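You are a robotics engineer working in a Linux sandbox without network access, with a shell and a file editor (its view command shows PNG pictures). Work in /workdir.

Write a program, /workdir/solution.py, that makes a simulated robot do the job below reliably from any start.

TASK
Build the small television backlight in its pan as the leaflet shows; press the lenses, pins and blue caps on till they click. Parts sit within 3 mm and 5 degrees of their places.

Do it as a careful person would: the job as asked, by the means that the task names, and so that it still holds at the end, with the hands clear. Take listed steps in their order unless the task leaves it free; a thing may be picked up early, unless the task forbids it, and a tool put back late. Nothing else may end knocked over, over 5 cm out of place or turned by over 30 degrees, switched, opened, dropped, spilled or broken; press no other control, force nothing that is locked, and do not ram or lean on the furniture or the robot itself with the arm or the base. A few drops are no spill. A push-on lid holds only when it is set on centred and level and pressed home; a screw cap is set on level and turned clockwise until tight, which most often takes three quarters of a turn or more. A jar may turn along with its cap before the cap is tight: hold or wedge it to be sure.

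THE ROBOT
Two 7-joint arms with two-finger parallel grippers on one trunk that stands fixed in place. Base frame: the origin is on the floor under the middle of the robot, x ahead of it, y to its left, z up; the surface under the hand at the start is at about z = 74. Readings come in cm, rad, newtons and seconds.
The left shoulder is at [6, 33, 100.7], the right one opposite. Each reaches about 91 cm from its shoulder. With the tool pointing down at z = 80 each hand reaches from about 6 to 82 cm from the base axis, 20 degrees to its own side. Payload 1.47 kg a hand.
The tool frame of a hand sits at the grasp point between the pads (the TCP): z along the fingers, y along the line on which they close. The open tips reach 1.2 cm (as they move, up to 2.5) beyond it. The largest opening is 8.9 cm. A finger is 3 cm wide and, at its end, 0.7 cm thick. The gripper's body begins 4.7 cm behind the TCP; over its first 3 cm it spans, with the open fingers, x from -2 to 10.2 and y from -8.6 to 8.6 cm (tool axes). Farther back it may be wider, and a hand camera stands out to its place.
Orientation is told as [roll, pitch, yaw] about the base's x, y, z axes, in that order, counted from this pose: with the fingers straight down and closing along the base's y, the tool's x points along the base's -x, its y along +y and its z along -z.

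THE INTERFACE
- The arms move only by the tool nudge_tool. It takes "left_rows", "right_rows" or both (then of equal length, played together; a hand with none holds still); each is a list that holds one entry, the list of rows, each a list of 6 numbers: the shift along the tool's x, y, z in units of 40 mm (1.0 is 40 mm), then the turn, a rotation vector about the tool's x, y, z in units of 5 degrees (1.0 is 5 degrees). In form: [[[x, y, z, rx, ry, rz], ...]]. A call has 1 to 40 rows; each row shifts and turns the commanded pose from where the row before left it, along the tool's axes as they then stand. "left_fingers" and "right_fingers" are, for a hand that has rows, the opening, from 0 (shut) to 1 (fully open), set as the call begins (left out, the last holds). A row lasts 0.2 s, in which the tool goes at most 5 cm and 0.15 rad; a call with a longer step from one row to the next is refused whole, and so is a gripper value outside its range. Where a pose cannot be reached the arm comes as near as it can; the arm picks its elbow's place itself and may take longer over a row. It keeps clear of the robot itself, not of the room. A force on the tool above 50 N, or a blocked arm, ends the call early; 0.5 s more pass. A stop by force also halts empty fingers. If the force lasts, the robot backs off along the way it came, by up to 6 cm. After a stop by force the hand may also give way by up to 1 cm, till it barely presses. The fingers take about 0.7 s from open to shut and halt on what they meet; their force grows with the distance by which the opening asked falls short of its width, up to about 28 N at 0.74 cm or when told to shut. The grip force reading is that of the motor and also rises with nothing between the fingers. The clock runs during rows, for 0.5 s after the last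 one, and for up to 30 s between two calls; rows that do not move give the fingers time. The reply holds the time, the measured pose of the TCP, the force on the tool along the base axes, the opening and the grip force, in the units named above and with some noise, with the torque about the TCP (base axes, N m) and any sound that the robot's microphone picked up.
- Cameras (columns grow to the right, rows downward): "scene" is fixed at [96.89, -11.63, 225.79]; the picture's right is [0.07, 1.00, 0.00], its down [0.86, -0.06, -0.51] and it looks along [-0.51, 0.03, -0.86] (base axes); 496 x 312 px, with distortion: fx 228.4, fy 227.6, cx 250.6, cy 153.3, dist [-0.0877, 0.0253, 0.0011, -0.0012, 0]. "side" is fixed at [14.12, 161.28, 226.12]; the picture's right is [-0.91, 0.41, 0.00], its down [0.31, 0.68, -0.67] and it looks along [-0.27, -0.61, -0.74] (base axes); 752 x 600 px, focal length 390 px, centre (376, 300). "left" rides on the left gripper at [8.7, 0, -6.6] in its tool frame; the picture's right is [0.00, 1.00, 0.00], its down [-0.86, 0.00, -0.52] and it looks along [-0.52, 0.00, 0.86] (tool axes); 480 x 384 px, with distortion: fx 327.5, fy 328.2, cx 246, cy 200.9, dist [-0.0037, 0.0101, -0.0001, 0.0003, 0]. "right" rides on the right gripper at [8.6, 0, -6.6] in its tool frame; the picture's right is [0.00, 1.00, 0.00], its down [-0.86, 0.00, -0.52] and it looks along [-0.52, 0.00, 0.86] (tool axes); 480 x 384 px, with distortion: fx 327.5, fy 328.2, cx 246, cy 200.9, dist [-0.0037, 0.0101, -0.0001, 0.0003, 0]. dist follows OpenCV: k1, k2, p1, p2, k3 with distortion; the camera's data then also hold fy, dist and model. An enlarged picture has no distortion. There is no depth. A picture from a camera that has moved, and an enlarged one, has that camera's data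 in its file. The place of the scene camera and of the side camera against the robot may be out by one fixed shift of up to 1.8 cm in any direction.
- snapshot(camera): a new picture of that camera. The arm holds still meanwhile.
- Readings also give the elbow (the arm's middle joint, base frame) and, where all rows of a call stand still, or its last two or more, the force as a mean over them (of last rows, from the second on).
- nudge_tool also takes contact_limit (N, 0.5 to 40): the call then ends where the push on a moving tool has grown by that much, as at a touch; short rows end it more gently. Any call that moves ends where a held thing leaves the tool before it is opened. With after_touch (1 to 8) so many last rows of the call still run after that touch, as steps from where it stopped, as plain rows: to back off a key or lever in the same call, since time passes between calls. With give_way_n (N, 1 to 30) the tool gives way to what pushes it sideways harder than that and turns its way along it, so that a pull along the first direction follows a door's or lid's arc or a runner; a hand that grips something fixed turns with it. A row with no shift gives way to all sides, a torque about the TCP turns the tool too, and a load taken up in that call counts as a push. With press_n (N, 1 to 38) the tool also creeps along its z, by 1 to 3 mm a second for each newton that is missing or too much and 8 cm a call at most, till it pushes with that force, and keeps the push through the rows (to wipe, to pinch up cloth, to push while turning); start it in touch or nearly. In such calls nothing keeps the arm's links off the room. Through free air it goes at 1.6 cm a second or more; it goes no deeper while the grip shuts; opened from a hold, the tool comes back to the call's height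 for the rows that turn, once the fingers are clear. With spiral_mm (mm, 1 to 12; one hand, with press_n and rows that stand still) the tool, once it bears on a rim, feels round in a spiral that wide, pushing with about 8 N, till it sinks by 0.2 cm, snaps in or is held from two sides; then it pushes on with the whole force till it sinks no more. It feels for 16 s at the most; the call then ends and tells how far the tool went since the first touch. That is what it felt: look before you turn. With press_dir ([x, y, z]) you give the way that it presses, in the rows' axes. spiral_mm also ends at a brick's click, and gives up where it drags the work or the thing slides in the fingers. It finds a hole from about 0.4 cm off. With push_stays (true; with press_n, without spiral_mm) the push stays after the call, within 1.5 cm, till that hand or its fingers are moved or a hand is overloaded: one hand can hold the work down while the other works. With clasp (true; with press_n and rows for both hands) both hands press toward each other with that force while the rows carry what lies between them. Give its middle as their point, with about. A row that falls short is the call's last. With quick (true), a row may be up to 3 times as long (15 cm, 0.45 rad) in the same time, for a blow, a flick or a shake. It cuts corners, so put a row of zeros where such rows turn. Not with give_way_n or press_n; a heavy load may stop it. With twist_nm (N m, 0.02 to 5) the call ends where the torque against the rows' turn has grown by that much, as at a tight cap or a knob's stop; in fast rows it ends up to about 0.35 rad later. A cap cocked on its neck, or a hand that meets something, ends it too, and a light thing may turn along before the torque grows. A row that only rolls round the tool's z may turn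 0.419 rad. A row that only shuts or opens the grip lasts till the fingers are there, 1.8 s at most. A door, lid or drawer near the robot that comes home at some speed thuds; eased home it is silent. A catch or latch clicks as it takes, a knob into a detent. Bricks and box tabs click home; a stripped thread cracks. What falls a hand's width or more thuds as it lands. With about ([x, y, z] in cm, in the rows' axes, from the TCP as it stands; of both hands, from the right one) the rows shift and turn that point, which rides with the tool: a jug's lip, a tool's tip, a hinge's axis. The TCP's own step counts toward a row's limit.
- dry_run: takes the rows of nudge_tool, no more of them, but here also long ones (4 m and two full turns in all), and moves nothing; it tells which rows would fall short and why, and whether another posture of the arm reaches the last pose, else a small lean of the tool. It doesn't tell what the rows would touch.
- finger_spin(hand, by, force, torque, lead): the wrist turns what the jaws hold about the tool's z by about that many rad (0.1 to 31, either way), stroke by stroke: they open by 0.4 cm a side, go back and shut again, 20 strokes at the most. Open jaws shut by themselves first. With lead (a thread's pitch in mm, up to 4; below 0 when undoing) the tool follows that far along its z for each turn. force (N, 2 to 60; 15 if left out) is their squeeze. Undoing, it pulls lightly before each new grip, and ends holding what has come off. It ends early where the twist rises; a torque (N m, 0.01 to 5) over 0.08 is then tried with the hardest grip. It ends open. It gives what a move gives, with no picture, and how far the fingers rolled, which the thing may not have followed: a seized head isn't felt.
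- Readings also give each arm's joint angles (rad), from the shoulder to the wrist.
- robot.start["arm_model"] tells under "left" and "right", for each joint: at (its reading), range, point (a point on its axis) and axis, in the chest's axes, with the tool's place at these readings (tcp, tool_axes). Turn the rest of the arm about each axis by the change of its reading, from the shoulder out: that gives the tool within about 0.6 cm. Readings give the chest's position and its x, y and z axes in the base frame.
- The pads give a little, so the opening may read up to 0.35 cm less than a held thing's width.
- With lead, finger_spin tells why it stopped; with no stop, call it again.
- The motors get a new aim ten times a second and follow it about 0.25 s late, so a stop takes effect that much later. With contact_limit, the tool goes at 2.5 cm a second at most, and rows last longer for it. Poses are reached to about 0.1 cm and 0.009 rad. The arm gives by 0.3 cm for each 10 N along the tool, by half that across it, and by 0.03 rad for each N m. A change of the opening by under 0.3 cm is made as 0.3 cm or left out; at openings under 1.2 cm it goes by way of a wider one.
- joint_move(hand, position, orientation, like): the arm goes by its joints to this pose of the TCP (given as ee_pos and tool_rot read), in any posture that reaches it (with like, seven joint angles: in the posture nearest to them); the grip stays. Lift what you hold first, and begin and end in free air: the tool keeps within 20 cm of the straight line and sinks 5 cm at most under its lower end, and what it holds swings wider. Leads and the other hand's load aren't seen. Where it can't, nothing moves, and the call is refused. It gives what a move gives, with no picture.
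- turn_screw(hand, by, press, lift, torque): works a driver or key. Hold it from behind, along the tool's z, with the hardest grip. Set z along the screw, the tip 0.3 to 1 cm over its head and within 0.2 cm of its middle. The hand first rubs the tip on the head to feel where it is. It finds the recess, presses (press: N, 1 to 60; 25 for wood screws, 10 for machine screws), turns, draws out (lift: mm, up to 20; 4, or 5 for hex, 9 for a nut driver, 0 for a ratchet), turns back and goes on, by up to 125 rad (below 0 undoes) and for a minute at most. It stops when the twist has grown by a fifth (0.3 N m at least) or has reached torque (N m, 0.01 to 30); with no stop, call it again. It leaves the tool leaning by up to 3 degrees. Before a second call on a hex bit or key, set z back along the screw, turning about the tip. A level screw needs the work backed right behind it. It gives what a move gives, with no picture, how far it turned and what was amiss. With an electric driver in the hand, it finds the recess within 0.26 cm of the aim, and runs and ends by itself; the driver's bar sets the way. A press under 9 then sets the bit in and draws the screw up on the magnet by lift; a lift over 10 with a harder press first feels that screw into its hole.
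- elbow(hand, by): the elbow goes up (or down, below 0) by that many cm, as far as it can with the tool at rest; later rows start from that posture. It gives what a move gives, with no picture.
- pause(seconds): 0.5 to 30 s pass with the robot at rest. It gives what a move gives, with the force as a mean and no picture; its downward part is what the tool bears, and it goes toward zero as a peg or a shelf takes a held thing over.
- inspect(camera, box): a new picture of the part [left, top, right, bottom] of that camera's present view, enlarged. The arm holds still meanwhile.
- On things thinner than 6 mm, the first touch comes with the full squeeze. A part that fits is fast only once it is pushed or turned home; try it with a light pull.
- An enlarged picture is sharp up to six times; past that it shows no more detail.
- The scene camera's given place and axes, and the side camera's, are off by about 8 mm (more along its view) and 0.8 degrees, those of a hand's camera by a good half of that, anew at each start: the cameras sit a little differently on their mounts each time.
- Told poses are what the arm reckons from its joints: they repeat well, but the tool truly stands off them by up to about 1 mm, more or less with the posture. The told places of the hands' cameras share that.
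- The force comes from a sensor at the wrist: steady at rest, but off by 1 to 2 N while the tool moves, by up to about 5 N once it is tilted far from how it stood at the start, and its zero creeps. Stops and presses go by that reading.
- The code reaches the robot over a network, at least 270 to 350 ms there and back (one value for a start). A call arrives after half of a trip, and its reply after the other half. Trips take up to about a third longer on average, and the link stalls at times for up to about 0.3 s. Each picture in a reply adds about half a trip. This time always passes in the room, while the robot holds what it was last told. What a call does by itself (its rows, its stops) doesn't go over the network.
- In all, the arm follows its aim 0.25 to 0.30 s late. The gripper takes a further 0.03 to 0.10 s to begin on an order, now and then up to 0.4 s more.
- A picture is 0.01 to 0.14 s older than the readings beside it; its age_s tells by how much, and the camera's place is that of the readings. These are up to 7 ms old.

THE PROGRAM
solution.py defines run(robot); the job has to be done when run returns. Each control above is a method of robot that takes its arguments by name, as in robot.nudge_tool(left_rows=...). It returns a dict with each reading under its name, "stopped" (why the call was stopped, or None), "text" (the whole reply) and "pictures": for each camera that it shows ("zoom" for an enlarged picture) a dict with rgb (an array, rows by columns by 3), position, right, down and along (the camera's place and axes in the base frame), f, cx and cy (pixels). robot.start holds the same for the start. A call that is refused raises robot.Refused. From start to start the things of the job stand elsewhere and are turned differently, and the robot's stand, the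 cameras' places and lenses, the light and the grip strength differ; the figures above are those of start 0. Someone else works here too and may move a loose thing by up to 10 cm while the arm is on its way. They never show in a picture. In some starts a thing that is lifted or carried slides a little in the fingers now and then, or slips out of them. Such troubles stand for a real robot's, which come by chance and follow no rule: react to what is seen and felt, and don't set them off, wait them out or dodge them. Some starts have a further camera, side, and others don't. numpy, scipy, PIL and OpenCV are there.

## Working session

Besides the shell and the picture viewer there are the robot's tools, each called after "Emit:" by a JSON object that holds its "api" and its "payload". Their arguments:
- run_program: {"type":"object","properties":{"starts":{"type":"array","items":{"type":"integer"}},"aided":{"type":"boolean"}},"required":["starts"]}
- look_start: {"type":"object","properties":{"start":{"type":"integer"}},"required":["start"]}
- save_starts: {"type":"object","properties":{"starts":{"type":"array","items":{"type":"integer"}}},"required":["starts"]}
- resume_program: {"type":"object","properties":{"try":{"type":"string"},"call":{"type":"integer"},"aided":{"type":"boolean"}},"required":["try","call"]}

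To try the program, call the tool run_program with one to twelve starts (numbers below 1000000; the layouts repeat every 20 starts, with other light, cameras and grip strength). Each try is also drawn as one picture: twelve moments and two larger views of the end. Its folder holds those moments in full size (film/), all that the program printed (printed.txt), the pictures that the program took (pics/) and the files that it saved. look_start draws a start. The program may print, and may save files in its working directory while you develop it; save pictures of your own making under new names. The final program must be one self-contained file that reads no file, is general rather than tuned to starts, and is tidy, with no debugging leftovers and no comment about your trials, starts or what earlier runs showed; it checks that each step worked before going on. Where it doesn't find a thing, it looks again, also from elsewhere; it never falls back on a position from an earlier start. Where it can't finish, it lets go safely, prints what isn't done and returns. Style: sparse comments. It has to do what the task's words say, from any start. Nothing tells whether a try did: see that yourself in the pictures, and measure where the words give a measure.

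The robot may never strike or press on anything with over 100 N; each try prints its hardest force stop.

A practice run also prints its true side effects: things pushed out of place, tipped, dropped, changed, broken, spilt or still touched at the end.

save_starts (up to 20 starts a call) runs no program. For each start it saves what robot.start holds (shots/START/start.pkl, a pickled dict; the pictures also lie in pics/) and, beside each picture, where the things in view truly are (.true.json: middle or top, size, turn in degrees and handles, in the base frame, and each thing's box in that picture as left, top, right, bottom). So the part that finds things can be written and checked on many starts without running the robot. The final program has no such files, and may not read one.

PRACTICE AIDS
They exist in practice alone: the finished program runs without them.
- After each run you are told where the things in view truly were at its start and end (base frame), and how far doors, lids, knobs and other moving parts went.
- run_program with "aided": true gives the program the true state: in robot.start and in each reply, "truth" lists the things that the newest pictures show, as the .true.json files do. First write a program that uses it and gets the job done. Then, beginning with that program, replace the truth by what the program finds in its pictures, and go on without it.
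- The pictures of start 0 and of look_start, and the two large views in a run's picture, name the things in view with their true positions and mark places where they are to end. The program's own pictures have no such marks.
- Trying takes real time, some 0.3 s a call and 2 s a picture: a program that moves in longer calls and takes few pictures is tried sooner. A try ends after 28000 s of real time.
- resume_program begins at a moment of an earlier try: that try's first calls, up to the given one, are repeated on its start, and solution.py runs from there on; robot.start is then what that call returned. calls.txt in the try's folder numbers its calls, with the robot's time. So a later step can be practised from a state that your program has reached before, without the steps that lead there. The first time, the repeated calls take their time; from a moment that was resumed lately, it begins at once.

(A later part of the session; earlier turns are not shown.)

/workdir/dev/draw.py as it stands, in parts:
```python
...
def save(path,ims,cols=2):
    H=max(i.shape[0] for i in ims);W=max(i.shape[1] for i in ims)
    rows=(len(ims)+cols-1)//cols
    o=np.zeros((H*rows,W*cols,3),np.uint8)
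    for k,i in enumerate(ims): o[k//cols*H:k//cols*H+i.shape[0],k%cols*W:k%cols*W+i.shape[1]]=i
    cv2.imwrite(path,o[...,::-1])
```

View /workdir/runs/048_start230/film.png

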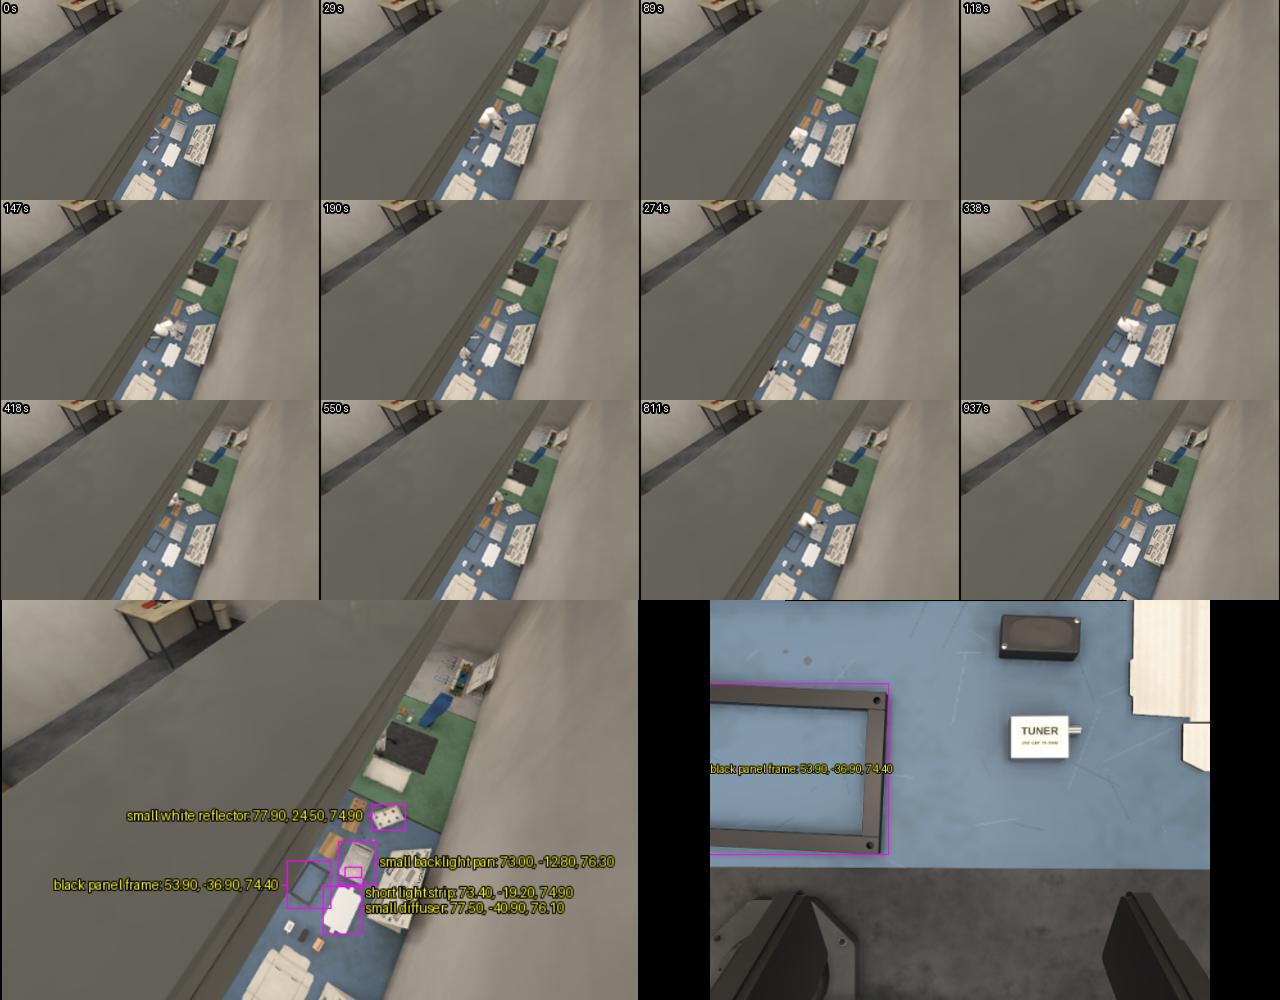

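```bash
cd /workdir && cat src/26_survey.py
```

```text
def plan_views(views, step, z, blur=0.0):
    """Each view laid flat at height z: its colours, where it has any, and where it looks the most steeply."""
    points = grid(step, z)
    layers, slants = [], []
    for view in views:
        uv = view.project(points)
        valid = view.holds(uv, 1) & ((points - view.pose.p) @ view.pose.axis > 5)
        valid = cv2.erode(valid.astype(np.uint8), np.ones((5, 5), np.uint8)) > 0
        layers.append((view.sample(uv, blur), valid))
        slants.append(np.where(valid, np.linalg.norm((points - view.pose.p)[..., :2], axis=-1), 1e3))
    steepest = np.argmin(slants, axis=0)
    return [(image, valid, valid & (steepest == k)) for k, (image, valid) in enumerate(layers)]


def peaks(score, radius, count, floor):
    score = score.astype(np.float32)
    top = (score >= cv2.dilate(score, np.ones((2 * radius + 1,) * 2, np.uint8))) & (score > floor)
    return sorted(map(tuple, np.argwhere(top)), key=lambda k: -score[k])[:count]


def outlines(views, kind, table, count, hue=(0.5, 0.35, 0.15), step=0.2):
    """Places and turns at which the kind's outline shows best in this hue."""
    z = table + kind.level
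    slope = np.zeros(grid(step, z).shape[:2] + (2,), np.float32)
    for image, _, mine in plan_views(views, step, z, 0.8):
        grey = image @ np.float32(hue)
        slope[mine] = np.stack([cv2.Sobel(grey, cv2.CV_32F, *d, scale=0.25) for d in ((0, 1), (1, 0))], -1)[mine]
    slope /= np.sqrt(np.sum(slope ** 2, -1, keepdims=True) + 8.0 ** 2)
    ways = [np.maximum(slope @ np.float32([np.cos(a), np.sin(a)]), 0) ** 4 for a in np.arange(24) * np.pi / 12]
    ways += [np.maximum(ways[k], ways[(k + 12) % 24]) for k in range(24)]
    pad, (nx, ny) = int(16 / step), slope.shape[:2]
    ways = [np.pad(cv2.blur(cv2.dilate(w, np.ones((3, 3), np.uint8)), (3, 3)), pad) for w in ways]
    rows = kind.shape.edges(1e3 * UP)
    rows = rows[::max(1, len(rows) // 90)]
    best, turns = np.zeros((nx, ny), np.float32), np.zeros((nx, ny))
    for yaw in np.arange(0, kind.period, 3.0):
        cells = np.round(rows[:, :3] @ rot_z(yaw).T / step).astype(int) + pad
        bins = np.round((np.degrees(np.arctan2(rows[:, 4], rows[:, 3])) + yaw + np.where(rows[:, 6] < 0, -90, 90)) / 15)
        score = np.zeros((nx, ny), np.float32)
        for (i, j, _), k in zip(cells, bins.astype(int) % 24 + 24 * (rows[:, 6] == 0)):
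            score += ways[k][i:i + nx, j:j + ny]
        turns[score > best] = yaw
        best = np.maximum(best, score)
    return [lying(*(AREA[0] + step * np.array(k)), table, turns[k]) for k in peaks(best / len(rows), 4, count, 0.2)]


def showing(views, kind, pose, count=4):
    """The views that show the most of a thing, the nearest first."""
    corners = pose(np.vstack([kind.hull, kind.middle]))
    shares = [np.mean(v.holds(v.project(corners))) for v in views]
    order = sorted(range(len(views)), key=lambda k: norm(views[k].pose.p - pose.p) - 20 * shares[k])
    return [views[k] for k in order if shares[k] > 0.3][:count]


def find_large(views, kind, table, taken=(), bases=(0.0,), tilt=0.4):
    """The best fit of a large kind that lies about so high and so tilted, away from the places that others have taken."""
    found = []
    for base in bases:
        for guess in [g for g in outlines(views, kind, table + base, 16) if all(norm(flat(g.p - p)) > 6 for p in taken)][:6]:
            near = showing(views, kind, guess)
            if near:
                found.append(fit(near, kind.shape, guess, (0.5, 0.5, 0.1 + 0.08 * tilt, tilt, tilt, 2.5), (0.9,) * (1 + (tilt > 1)) + (0.35, 0.15)))
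    found = [pose for pose in found if pose.score > (0.72 if tilt > 1 else 0.5) and pose.seen > 0.4 and pose.p[2] > table - 0.5]
    return sorted(found, key=lambda pose: -pose.score)[:1]


YELLOW, BLUE, WHITE = vec(0.5, 0.5, -1.0), vec(-1.0, 0.0, 1.0), vec(0.55, 0.0, 0.45)
CREAM, ON_WOOD = vec(1.25, -0.6, -0.1), vec(-0.2, 0.0, 1.0)


def spots(view, hue, radius, z, floor, spare=0, skip=None):
    """Pixels that stand out in this hue against a ring round them, of which so many twelfths may be alike."""
    scale = view.f[0] / norm(view.at_height(view.c, z) - view.pose.p)
    shrink = min(1.0, 10.0 / (radius * scale))
    image = cv2.resize(view.rgb, None, fx=shrink, fy=shrink, interpolation=cv2.INTER_AREA)
    r = radius * scale * shrink
    field = cv2.GaussianBlur(np.log(image.astype(np.float32) + 10) @ np.float32(hue), (0, 0), 0.12 * r)
    pad, (h, w) = int(r) + 1, field.shape
    if skip is not None and not skip.all():
        skip = cv2.resize(skip.astype(np.uint8), (w, h)) > 0
        field[skip] = np.median(field[~skip])
    wide = np.pad(field, pad, mode="edge")
    offsets = [np.round(pad + r * vec(np.cos(a), np.sin(a))).astype(int) for a in np.arange(12) * np.pi / 6]
    excess = field - np.sort([wide[i:i + h, j:j + w] for i, j in offsets], axis=0)[-1 - spare]
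    score = cv2.GaussianBlur(np.maximum(excess, 0), (0, 0), 0.15 * r)
    found = [((vec(j, i) + 0.5) / shrink - 0.5, float(score[i, j])) for i, j in peaks(score, int(0.4 * r), 60, floor)]
    return [(uv, strength) for uv, strength in found if view.holds(uv, 2)]


def clutter(view, radius):
    """How much edges, however faint, run all ways within this many pixels."""
    grey = cv2.GaussianBlur(np.log(view.rgb.astype(np.float32) + 30).mean(2), (0, 0), 0.7)
    x, y = [cv2.Sobel(grey, cv2.CV_32F, *d) for d in ((1, 0), (0, 1))]
    size = np.hypot(x, y)
    weight = (cv2.dilate(view.hidden, np.ones((3, 3), np.uint8)) == 0) / (size ** 2 + (3 * np.median(size) + 0.01) ** 2)
    xx, xy, yy = [cv2.GaussianBlur(a * weight, (0, 0), 0.55 * radius) for a in (x * x, x * y, y * y)]
    return ((xx + yy) / 2 - np.hypot((xx - yy) / 2, xy)).astype(np.float32)


def tint(views, points, hue):
    """The mean hue at each of the points, over the views that show it."""
    total, count = 0, 0
    for view in views:
        uv = view.project(points)
        total = total + np.log(view.sample(uv[None], 0.5)[0] + 10) @ hue * view.holds(uv)
        count = count + view.holds(uv)
    return np.where(count > 0, total / np.maximum(count, 1), np.nan)


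def lit(views, pose):
    """How many of a strip's two LEDs stand out in yellow."""
    yellow = tint(views, pose([(u + d, 0, 0.25) for u in (-2.7, 2.7) for d in (0, -0.7, 0.7)]), YELLOW).reshape(2, 3)
    return int(np.sum(yellow[:, 0] - np.fmax(yellow[:, 1], yellow[:, 2]) > 0.2))


def shows_back(views, pose):
    """Whether a plain cream band lies here, unlike the ground on either side of it."""
    rows = [pose([(u, v, 0.16) for u in np.arange(-4, 4.1, 0.2)]) for v in (0, -0.6, 0.6, -1.35, 1.35)]
    bands = [tint(views, points, YELLOW) for points in rows]
    own, seen = np.fmax(bands[1], bands[2]), np.isfinite(bands[0] + bands[1] + bands[2])
    if seen.sum() < 23 or np.sum(bands[0] - own > 0.2) > 1 or not -0.1 < np.median(own[seen]) < 0.3:
        return False
    steps = [np.nanmedian(np.r_[bands[0] - side, 0]) for side in bands[3:]]
    return np.nanmedian(tint(views, rows[0], WHITE)) > 4.9 and all(step > 0.05 or step < -0.15 for step in steps)


def led_pairs(views, table):
    guesses = []
    for view in views:
        leds = [(view.at_height(uv, table + 1.0), s) for uv, s in spots(view, YELLOW, 0.55, table + 1.0, 0.15, 1)]
        for k, (a, first) in enumerate(leds):
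            for b, second in leds[:k]:
                if 4.2 < norm(b - a) < 6.2:
                    guess = Pose((a + b) / 2, rot_z(heading(b - a)))
                    guess.score, guess.view = min(first, second), view
                    guesses.append(guess)
    return distinct(guesses, 0.6, 8)


def find_strips(views, table):
    guesses = led_pairs(views, table)
    for guess in outlines(views, STRIP, table, 12):
        guess = guess.shifted(STRIP.level * UP)
        guesses += [guess] if showing(views, STRIP, guess) else []
    found = []
    for guess in guesses:
        near = showing(views, STRIP, guess, 3) or [guess.view]
        source = getattr(guess, "view", near[0])
        for z in (0.0, 0.7, 1.5):
            p = source.at_height(source.project(guess.p), table + z + 0.2) - 0.2 * UP
            for shape, least in ((STRIP.shape, 1), (STRIP_FRONT, 2)):
                pose = fit(near, shape, Pose(p, guess.R), (0.3, 0.3, 0.4, 10, 10, 3), (0.7, 0.35, 0.2, 0.12))
                pose.lit = lit(near, pose)
                if pose.lit >= least and pose.p[2] > table - 0.4 and pose.score > 0.7 - 0.2 * pose.lit:
                    pose.score += 0.3 * (pose.lit - 2)
                    found.append(pose)
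                    break
    sure = distinct([pose for pose in found if pose.lit == 2], 1.0, 15)
    return distinct(sure + [p for p in found if all(norm(flat(p.p - q.p)) > 2.2 for q in sure)], 1.0, 15)


def find_overturned_strips(views, table):
    found = []
    for guess in outlines(views, STRIP, table, 10, 4 * YELLOW) + outlines(views, STRIP, table, 10):
        near = showing(views, STRIP, guess, 3)
        for z in (0.1, 0.8, 1.7) if near else ():
            p = near[0].at_height(near[0].project(guess.p + STRIP.level * UP), table + z + 0.2) - 0.2 * UP
            pose = fit(near, STRIP_BACK, Pose(p, guess.R), (0.4, 0.4, 0.4, 10, 10, 3), (0.8, 0.35, 0.2, 0.12))
            if pose.score > 0.58 and pose.p[2] > table - 0.4 and shows_back(near, pose):
                found.append(overturned(pose))
    return distinct(found, 2.5)


def overturned(pose, over=OVERTURN):
    other = pose @ over
    other.score = pose.score
    return other


def find_covered_strips(views, table, heights):
    """Strips of which only a part shows between other things."""
    open_views = [copy.copy(view) for view in views]
    for view in open_views:
        view.hidden = view.hidden | heights.shade(view, table)
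    found = []
    for guess in outlines(views, STRIP, table, 60):
        near = showing(open_views, STRIP, guess, 3)
        if near and np.mean(heights.at(guess(STRIP.solid)) > table + 0.05) < 0.75:
            pose = fit(near, STRIP.shape, guess, (0.5, 0.5, 0.05, 1, 1, 3), (0.9, 0.35, 0.15))
            middle, sides = [pose([(u, v, 0.16) for u in np.arange(-5, 5, 0.3) for v in (-half, half)]) for half in (0.55, 1.3)]
            steps = tint(near, middle, WHITE) - tint(near, sides, WHITE)
            cream = (steps > 0.25) & (tint(near, middle, YELLOW) > -0.1)
            if pose.score > 0.55 and cream.sum() > max(12, 0.8 * np.isfinite(steps).sum()):
                found.append(pose)
    return distinct(found, 2.0)


def distinct(poses, apart, turned=180):
    kept = []
    for pose in sorted(poses, key=lambda p: -p.score):
        if all(norm(flat(pose.p - q.p)) > apart or abs(wrap(pose.yaw - q.yaw, 180)) > turned for q in kept):
            kept.append(pose)
    return kept


def bare_bench(views, table):
    """Where some view shows the bench's own colour, which has less red than anything that stands on it."""
    bare = np.zeros(grid(2 * CELL, table).shape[:2], bool)
    for image, valid, _ in plan_views(views, 2 * CELL, table, 1.0):
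        red = np.log((image[..., 0] + 10) / (image[..., 1] + 10))
        if valid.any():
            bare |= valid & (red < np.percentile(red[valid], 15) + 0.11) & (image[..., 1] > 35)
    return cv2.resize(bare.astype(np.uint8), None, fx=2, fy=2, interpolation=cv2.INTER_NEAREST)


def stances(kind):
    """Turns from which to start the fit of a round part."""
    leans = {PIN: (0, 40, 75, 106, 180), LENS: (0, 25, 55, 90, 125, 155, 180), CAP: (0, 90, 180)}[kind]
    return [rot_z(az) @ rot_y(lean) for lean in leans for az in (range(0, 360, 30) if lean % 180 else (0,))]


def resting(kind, rot, point, z):
    """The pose with the part's middle over the point and its lowest spot at height z."""
    r, h = exposed(kind, rot).shape.r, exposed(kind, rot).shape.z
    low = np.min(h * rot[2, 2] - r * np.sqrt(max(0.0, 1 - rot[2, 2] ** 2)))
    return Pose(vec(*(point - rot @ kind.middle)[:2], z - low), rot)


def silhouette(view, kind, pose):
    mask = np.zeros(view.rgb.shape[:2], np.uint8)
    rings = [view.project(pose(ring(0, 0, z, r)[:, :3])) for r, z in zip(kind.shape.r, kind.shape.z)]
    for a, b in zip(rings, rings[1:]):
        cv2.fillConvexPoly(mask, cv2.convexHull(np.round(np.clip(8 * np.vstack([a, b]), -3e4, 3e4)).astype(np.int32)), 1, shift=3)
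    return mask


def overlap(views, kind, pose):
    """How well the part's silhouette matches a patch of its own colour; white in the shade shows by its want of blue."""
    shares = []
    for view in views:
        inside = silhouette(view, exposed(kind, pose.R), pose)
        reach = int(0.4 * view.f[0] / norm(pose.p - view.pose.p)) + 1
        about = cv2.dilate(inside, np.ones((2 * reach + 1,) * 2, np.uint8)) > view.hidden
        inside = inside[about] > 0
        if inside.sum() > 20 and (~inside).sum() > 20:
            values = np.log(view.rgb[about] + 10.0) @ np.transpose([BLUE] if kind is CAP else [WHITE, -BLUE, ON_WOOD])
            own, other = np.percentile(values[inside], 60, axis=0), np.median(values[~inside], axis=0)
            telling = own[0] > 0.35 if kind is CAP else np.array([True, True, other[1] > 0.35])
            patch = (values > other + np.maximum(0.4 * (own - other), 0.08)) & telling
            shares.append(np.max(patch[inside].sum(0) / (inside.sum() + patch[~inside].sum(0))))
    return float(np.mean(shares)) if shares else 0.0


def likeness(views, kind, pose):
    """How sure a fit of a round part is; a clear lens on a white ground shows by its edges alone."""
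    patch = overlap(views, kind, pose)
    if kind is not LENS:
        return float(np.sqrt(pose.score * patch))
    edges = 0.2 + 0.85 * pose.all_round
    return edges if pale(views, pose(kind.middle)) else float(np.sqrt(edges * min(edges, patch)))


def unlikely(heights, middle):
    """By how much less a round part is believed in here: astride an edge, on a ledge or inside a fitted one."""
    astride = np.ptp(heights.at(middle + disc(0.4, 0.0))) > 0.7
    perched = np.mean(heights.at(middle + disc(1.0, 0.0)) < middle[2] - 2.2) > 0.1
    inside = any(t.kind.round and t.seat is not None and norm(t.middle - middle) < 1.0 for t in heights.things)
    return 0.08 * (astride or perched) + 0.5 * inside


def pale(views, point):
    """Whether the spot is about as bright as the brightest round it, as a hole or the bench is not."""
    inside, outside = [tint(views, point + ring(0, 0, 0, r)[:, :3], WHITE) for r in (0.6, 1.25)]
    return np.nanmedian(np.r_[inside, -9]) > np.nanpercentile(np.r_[outside, -9], 70) - 0.3


def fit_round(views, kind, point, base, known=None):
    """The best pose of a round part that the first view shows at this point, resting at about this height."""
    uv, fits = views[0].project(point), []
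    for rot in stances(kind):
        shown = exposed(kind, rot)
        pose = resting(kind, rot, point, base)
        pose = resting(kind, rot, views[0].at_height(uv, pose(shown.middle)[2]), base)
        lean = 0.5 if abs(rot[2, 2]) > 0.99 else 8.0
        fits.append(fit(views[:2], shown.shape, pose, (0.2, 0.2, 0.1, lean, lean, 10), (0.45, 0.2), 120))
    fits = sorted(fits[1:-1], key=lambda f: -f.score * f.seen ** 0.5)[:5] + [fits[0], fits[-1]] + ([] if known is None else [known])
    fits = [fit(views, exposed(kind, f.R).shape, f, (0.1, 0.1, 0.1, 3, 3, 5), (0.2, 0.1), 120) for f in fits]
    for pose in fits:
        pose.score = likeness(views, kind, pose)
    return max(fits, key=lambda f: f.score)


def sighted(view, uv, heights, table):
    """The middles that a round part may have if it shows at this pixel and rests on what is known to stand there."""
    ray = view.at_height(np.tile(uv, (40, 1)), table + 0.6 + np.linspace(3.9, 0, 40)[:, None])
    borne = np.r_[False, ray[:-1, 2] - 0.6 <= heights.at(ray[:-1]), True]
    return ray[borne[1:] & ~borne[:-1]]


def round_guesses(views, kind, heights, table, shaded):
    """Spots that have a round kind's size and hue, the clearest first; shaded leaves out what is known."""
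    guesses = []
    hue, radius = {CAP: (BLUE, 1.15), PIN: (CREAM, 1.5), LENS: (WHITE, 1.5)}[kind]
    wood, parts = heights.only(BOARD, REST), heights.only(STRIP, LENS, REFLECTOR, FRAME)
    for view in views:
        skip = (view.hidden > 0) | (shaded and heights.shade(view, table))
        found = [(spot, not shaded) for spot in spots(view, hue, radius, table + 0.6, 0.14, 3, skip)]
        if kind is not CAP and wood.shade(view, table).any():
            skip = ~wood.shade(view, table) | (shaded and parts.shade(view, table))
            found += [((uv, 0.7 * strength), True) for uv, strength in spots(view, ON_WOOD, radius, table + 1.4, 0.17, 3, skip)]
        for (uv, strength), raised in found:
            places = sighted(view, uv, heights, table) if raised else [view.at_height(uv, table + 0.6)]
            guess = Pose(places[-1])
            guess.score, guess.view, guess.places = strength, view, places
            guesses.append(guess)
    return distinct(guesses, 0.8)


def faint_spots(views, heights, table):
    """Where edges on a white part belong to nothing that is known; only a close look can tell what lies there."""
    points = grid(0.2, 0.0)
    points[..., 2] = heights.at(points) + 0.5
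    white = heights.only(PAN, REFLECTOR, DIFFUSER)
    total = count = 0
    for view in views:
        uv = view.project(points)
        field = clutter(heights.without_edges(view), 0.9 * view.f[0] / (view.pose.p[2] - table))
        seen = view.holds(uv, 6) & (unit(points - view.pose.p) @ view.pose.axis > 0.6)
        total = total + seen * cv2.remap(field, np.clip(uv, 0, 2000).astype(np.float32), None, cv2.INTER_LINEAR)
        count = count + seen
    score = total / (count + 0.5) * (white.at(points) > table)
    guesses = []
    for k in peaks(score, 5, 12, 0.04):
        guess = Pose(points[k] - 0.5 * UP)
        guess.score = 0.42 + 1.2 * min(float(score[k]), 0.16)
        guesses += [guess] if pale(views, points[k]) else []
    return guesses


def find_on_stands(views, board):
    """The lenses that sit on their stands on the peg board."""
    found = []
    for u, v in STANDS + [(2.0, -2.5), (2.0, 2.5)]:
        guess = Pose(board((u, v, 1.4)))
        near = showing(views, LENS, guess, 3)
        pose = fit(near, LENS.shape, guess, (0.2, 0.2, 0.05, 0, 0, 0), (0.35, 0.15)) if near else None
        if pose and overlap(near, LENS, pose) > 0.5:
            found.append(pose)
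    return found
```

```bash
cd /workdir && cat src/28_bench.py src/20_view.py; sed -n 290,372p runs/048_start230/calls.txt | tr '\n' ';'; nproc; free -g; ls runs/048_start230/pics | grep png | tail -50 | tr '\n' ' '
```

```text
COUNTS = {PAN: 1, BOARD: 1, REST: 1, DIFFUSER: 1, FRAME: 1, REFLECTOR: 1, STRIP: 3, LENS: 6, PIN: 2, CAP: 4}


def distance(pose, point):
    return 0.0 if point is None else norm(flat(pose.p - point))


class Bench:
    """What is known of the work top and of the things on it."""

    def __init__(self, table):
        self.table = table
        self.things, self.doubtful, self.last_seen = [], [], {}
        self.bare, self.covered = np.zeros((2,) + grid(CELL, 0).shape[:2], np.uint8)
        self.level = np.full(self.bare.shape, table, np.float32)
        self.ground = self.level

    def all(self, kind):
        return [t for t in self.things if t.kind is kind]

    def loose(self, kind):
        return [t for t in self.all(kind) if t.seat is None]

    def missing(self, kind):
        return COUNTS[kind] - len(self.all(kind))

    @property
    def pan(self):
        return self.all(PAN)[0]

    def move_pan(self, pose):
        self.pan.pose = pose
        for thing in self.things:
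            if thing.seat is not None:
                thing.pose = pose @ thing.seat

    def heights(self, *without):
        return Heights(self.ground, [t for t in self.things if t not in without])

    @property
    def known(self):
        return self.bare | swell(self.covered, 1.2)

    @property
    def top(self):
        """Where there is bench to bear a thing."""
        return self.bare | (1 - swell(1 - swell(self.bare | self.covered, 1.0), 1.0)) & self.known

    def chart(self, views):
        """Takes whatever is neither bare bench nor a known thing, and lies behind the front edge, as an obstacle."""
        self.bare |= bare_bench(views, self.table)
        self.covered |= Heights(self.level, self.things).z > self.table
        known = self.known
        strange = (1 - known) & np.maximum.accumulate(known, axis=0)
        strange = swell(1 - swell(1 - strange, 1.3), 1.3)
        depth = cv2.distanceTransform(strange, cv2.DIST_L2, 3) * CELL
        self.ground = self.level + strange * np.minimum(1.5 + 2.5 * depth, 12.0)

    def add(self, kind, poses):
        for pose in sorted(poses, key=lambda p: -p.score):
            thing = Thing(kind, pose)
            others = [t.middle for t in self.things if t.kind is kind or t.kind.round and kind.round]
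            if kind is STRIP:
                others += [t.pose((u, 0, 0)) for t in self.all(kind) if t.seat is not None
                           and abs(wrap(t.pose.yaw - pose.yaw, 180)) < 10 for u in np.arange(-6.0, 6.1)]
            if self.missing(kind) > 0 and all(norm(flat(thing.middle - p)) > 0.9 for p in others):
                self.things.append(thing)
                if kind is DIFFUSER and pose.p[2] > self.table + 1 and kind not in self.last_seen and not self.all(BLOCK):
                    self.things.append(Thing(BLOCK, pose))

    def pinning(self, thing):
        """The loose frame, if it lies on the strip or against it."""
        frames = self.loose(FRAME) if thing.kind is STRIP else []
        return next((t for t in frames if Heights(self.level, [t]).gap(thing.pose(STRIP.solid)) < -0.4), None)

    def forget(self, thing):
        """Gives up a thing that isn't at its place; what shows there counts for less from now on."""
        self.things.remove(thing)
        self.last_seen[thing.kind] = thing.middle if thing.measured or thing.lost_at is None else thing.lost_at
        if not thing.measured:
            self.doubtful.append((thing.kind, thing.middle))

    def failures(self, kind, point, within=1.5):
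        return sum(k is kind and norm(flat(point - p)) < within for k, p in self.doubtful)

    def find(self, views, kind, thorough=False, about=None, floor=0.5):
        """Adds the things of a kind that the views show; thorough also looks on and under other things."""
        if self.missing(kind) <= 0:
            return
        if kind.round:
            if kind is LENS and self.all(BOARD):
                self.add(kind, find_on_stands(views, self.all(BOARD)[0].pose))
            found = self.find_round(views, kind, True, about) if self.missing(kind) > 0 else []
            if thorough and sum(pose.score > 0.68 for pose in found) < self.missing(kind):
                found += self.find_round(views, kind, False, about)
            self.add(kind, [pose for pose in found if pose.score + 0.005 * distance(pose, about) > floor])
        elif kind is STRIP:
            for search in (find_strips, find_overturned_strips, functools.partial(find_covered_strips, heights=self.heights())):
                if self.missing(kind) > 0:
                    self.add(kind, [pose for pose in search(views, self.table) if self.failures(kind, pose.p, 4.0) < 2])
        else:
            taken = [t.pose.p for t in self.things if COUNTS.get(t.kind) == 1 and (t.kind is PAN or not thorough)]
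            found = find_large(views, kind, self.table, taken, (2.0, 0.0) if kind is DIFFUSER else (0.0,))
            self.add(kind, found + find_large(views, kind, self.table, [], range(5 * thorough), 5.0))

    def find_round(self, views, kind, shaded, about):
        heights = Heights(self.level, self.things)
        placed = [t.middle for t in self.things if t.kind.round and (t.kind is kind or t.kind is not LENS or t.seat is None)]
        known, strange = self.known, self.ground > self.level

        def likely(guess):
            round_it = cells(guess(ring(0, 0, 0, 1.6)[:, :3]))
            apart = all(norm(flat(p - q)) > 0.9 for p in placed for q in getattr(guess, "places", [guess.p]))
            return apart and known[round_it].mean() > 0.4 and strange[round_it].mean() < 0.2

        guesses = filter(likely, round_guesses(views, kind, heights, self.table, shaded))
        found = list(filter(likely, faint_spots(views, heights, self.table))) if kind is not CAP and not shaded else []
        cleared = functools.lru_cache(None)(lambda view: heights.without_edges(view) if kind is LENS else view)
        for guess in sorted(guesses, key=lambda g: -g.score / (8 + distance(g, about)))[:12 if shaded else 20]:
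            fits = []
            for p in guess.places:
                others = [v for v in showing(views, kind, guess, 6) if v is not guess.view]
                near = [v for v in others if heights.in_sight(p + ring(0, 0, 0.2, 0.5)[:, :3], v.pose.p) > 0.6] or others
                fits.append(fit_round([cleared(view) for view in [guess.view] + near[:2]], kind, p, p[2] - 0.6))
                fits[-1].score -= unlikely(heights, fits[-1](kind.middle))
            found.append(max(fits, key=lambda pose: pose.score))
        for pose in found:
            pose.score -= 0.1 * self.failures(kind, pose(kind.middle)) + 0.005 * distance(pose, about)
        return found
class View:
    """A picture with its camera; pose maps camera axes (right, down, along) to the base frame."""

    def __init__(self, pic, fix=None):
        self.rgb = np.ascontiguousarray(pic["rgb"][..., :3])
        self.f = vec(pic["f"], pic.get("fy") or pic["f"])
        self.c = vec(pic["cx"], pic["cy"]) - 0.5
        dist = pic.get("dist")
        self.dist = np.zeros(5) if dist is None else np.array(dist, float)
        axes = np.array([pic["right"], pic["down"], pic["along"]], float).T
        self.told = Pose(pic["position"], Rotation.from_matrix(axes).as_matrix())
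        self.pose = self.told if fix is None else self.told @ fix
        self.size = vec(self.rgb.shape[1], self.rgb.shape[0])
        self.hidden = np.zeros(self.rgb.shape[:2], np.uint8)
        self.blurs = {}

    def pixels(self, q):
        xy = q[..., :2] / np.maximum(q[..., 2:], 1e-3)
        if self.dist.any():
            k1, k2, p1, p2, _ = self.dist
            x, y = xy[..., 0], xy[..., 1]
            r2 = np.minimum(x * x + y * y, 2.0)
            radial = 1 + k1 * r2 + k2 * r2 * r2
            xy = np.stack([x * radial + 2 * p1 * x * y + p2 * (r2 + 2 * x * x),
                           y * radial + p1 * (r2 + 2 * y * y) + 2 * p2 * x * y], -1)
        return xy * self.f + self.c

    def project(self, points):
        return self.pixels((np.asarray(points, float) - self.pose.p) @ self.pose.R)

    def rays(self, uv):
        uv = np.asarray(uv, float)
        q = np.concatenate([(uv - self.c) / self.f, np.ones(uv.shape[:-1] + (1,))], -1)
        for _ in range(3 if self.dist.any() else 0):
            q[..., :2] += (uv - self.pixels(q)) / self.f
        return unit(q @ self.pose.R.T)

    def at_height(self, uv, z):
        d = self.rays(uv)
        return self.pose.p + d * ((z - self.pose.p[2]) / np.minimum(d[..., 2:], -1e-3))

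    def holds(self, uv, margin=0.0):
        inside = np.all((uv >= margin) & (uv <= self.size - 1 - margin), axis=-1)
        k = np.clip(np.round(uv), 0, self.size - 1).astype(int)
        return inside & (self.hidden[k[..., 1], k[..., 0]] == 0)

    def cover(self, points):
        """Leaves out what lies behind the hull of these points."""
        uv = np.round(np.clip(self.project(points), -9e3, 9e3)).astype(np.int32)
        cv2.fillConvexPoly(self.hidden, cv2.convexHull(uv), 1)

    def sample(self, uv, blur=0.0):
        blur = round(blur, 1)
        if blur not in self.blurs:
            image = self.rgb.astype(np.float32)
            self.blurs[blur] = cv2.GaussianBlur(image, (0, 0), blur) if blur else image
        uv = np.clip(uv, -5, 2000).astype(np.float32)
        grid = uv.reshape(len(uv), -1, 2)
        out = cv2.remap(self.blurs[blur], grid, None, cv2.INTER_LINEAR, borderMode=cv2.BORDER_REPLICATE)
        return out.reshape(uv.shape[:-1] + (3,))
290 585.9 s nudge_tool;291 586.2 s inspect;292 587.7 s nudge_tool;293 588.0 s inspect;294 590.8 s nudge_tool;295 592.8 s nudge_tool;296 595.3 s nudge_tool;297 597.3 s nudge_tool;298 599.0 s nudge_tool;299 599.4 s inspect;300 604.1 s nudge_tool;301 605.2 s nudge_tool;302 605.6 s inspect;303 606.1 s snapshot;304 608.0 s nudge_tool;305 610.4 s nudge_tool;306 612.3 s nudge_tool;307 614.0 s nudge_tool;308 616.1 s nudge_tool;309 617.8 s nudge_tool;310 621.8 s nudge_tool;311 622.2 s inspect;312 624.4 s nudge_tool;313 624.8 s inspect;314 635.1 s nudge_tool;315 635.5 s inspect;316 639.3 s nudge_tool;317 641.4 s nudge_tool;318 643.7 s nudge_tool;319 645.2 s nudge_tool;320 647.0 s nudge_tool;321 648.7 s nudge_tool;322 650.4 s nudge_tool;323 650.8 s inspect;324 652.7 s nudge_tool;325 654.9 s nudge_tool;326 655.3 s snapshot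;327 657.7 s nudge_tool;328 658.0 s snapshot;329 660.5 s nudge_tool;330 660.9 s snapshot;331 689.7 s nudge_tool;332 690.0 s inspect;333 692.3 s nudge_tool;334 692.6 s inspect;335 708.9 s nudge_tool;336 713.9 s nudge_tool;337 714.2 s snapshot;338 715.9 s nudge_tool;339 716.2 s snapshot;340 718.0 s nudge_tool;341 718.4 s snapshot;342 742.9 s nudge_tool;343 745.5 s nudge_tool;344 745.9 s snapshot;345 748.3 s nudge_tool;346 748.6 s snapshot;347 750.9 s nudge_tool;348 751.3 s snapshot;349 753.6 s nudge_tool;350 753.9 s snapshot;351 757.7 s nudge_tool;352 760.8 s nudge_tool;353 761.2 s snapshot;354 763.6 s nudge_tool;355 764.0 s snapshot;356 766.1 s nudge_tool;357 766.5 s snapshot;358 769.6 s nudge_tool;359 769.9 s snapshot;360 772.8 s nudge_tool;361 773.2 s snapshot;362 776.2 s nudge_tool;363 776.5 s snapshot;364 810.8 s nudge_tool;365 811.1 s inspect;366 812.5 s nudge_tool;367 812.9 s inspect;368 824.4 s nudge_tool;369 824.8 s inspect;370 847.4 s nudge_tool;371 848.5 s nudge_tool;372 848.9 s inspect;2
               total        used        free      shared  buff/cache   available
Mem:               3           0           3           0           0           3
Swap:              0           0           0
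297_right.png 306_zoom.png 308_zoom.png 316_zoom.png 319_zoom.png 320_right.png 332_zoom.png 334_zoom.png 340_zoom.png 343_zoom.png 344_right.png 353_zoom.png 355_zoom.png 357_zoom.png 366_zoom.png 369_right.png 371_right.png 373_right.png 376_zoom.png 378_zoom.png 381_right.png 383_right.png 385_right.png 389_left.png 391_left.png 393_left.png 395_left.png 398_right.png 400_right.png 402_right.png 404_right.png 406_right.png 408_right.png 411_zoom.png 413_zoom.png 415_zoom.png 418_zoom.png 422_right.png 424_right.png 426_right.png 429_left.png 431_left.png 433_left.png 436_left.png 439_right.png 441_right.png 443_right.png 445_right.png 447_right.png 449_right.png 
```

```bash
cd /workdir && python3 - <<'E'
from PIL import Image, ImageDraw
names='369_right 371_right 373_right 376_zoom 378_zoom 381_right 383_right 385_right 411_zoom 413_zoom 415_zoom 418_zoom'.split()
M=Image.new('RGB',(480*4,384*3))
for k,n in enumerate(names):
    im=Image.open(f'runs/048_start230/pics/{n}.png').convert('RGB').resize((480,384)); ImageDraw.Draw(im).text((4,4),n,fill='red'); M.paste(im,(480*(k%4),384*(k//4)))
M.save('out/m.png')
E
```

```text
(no output)
```

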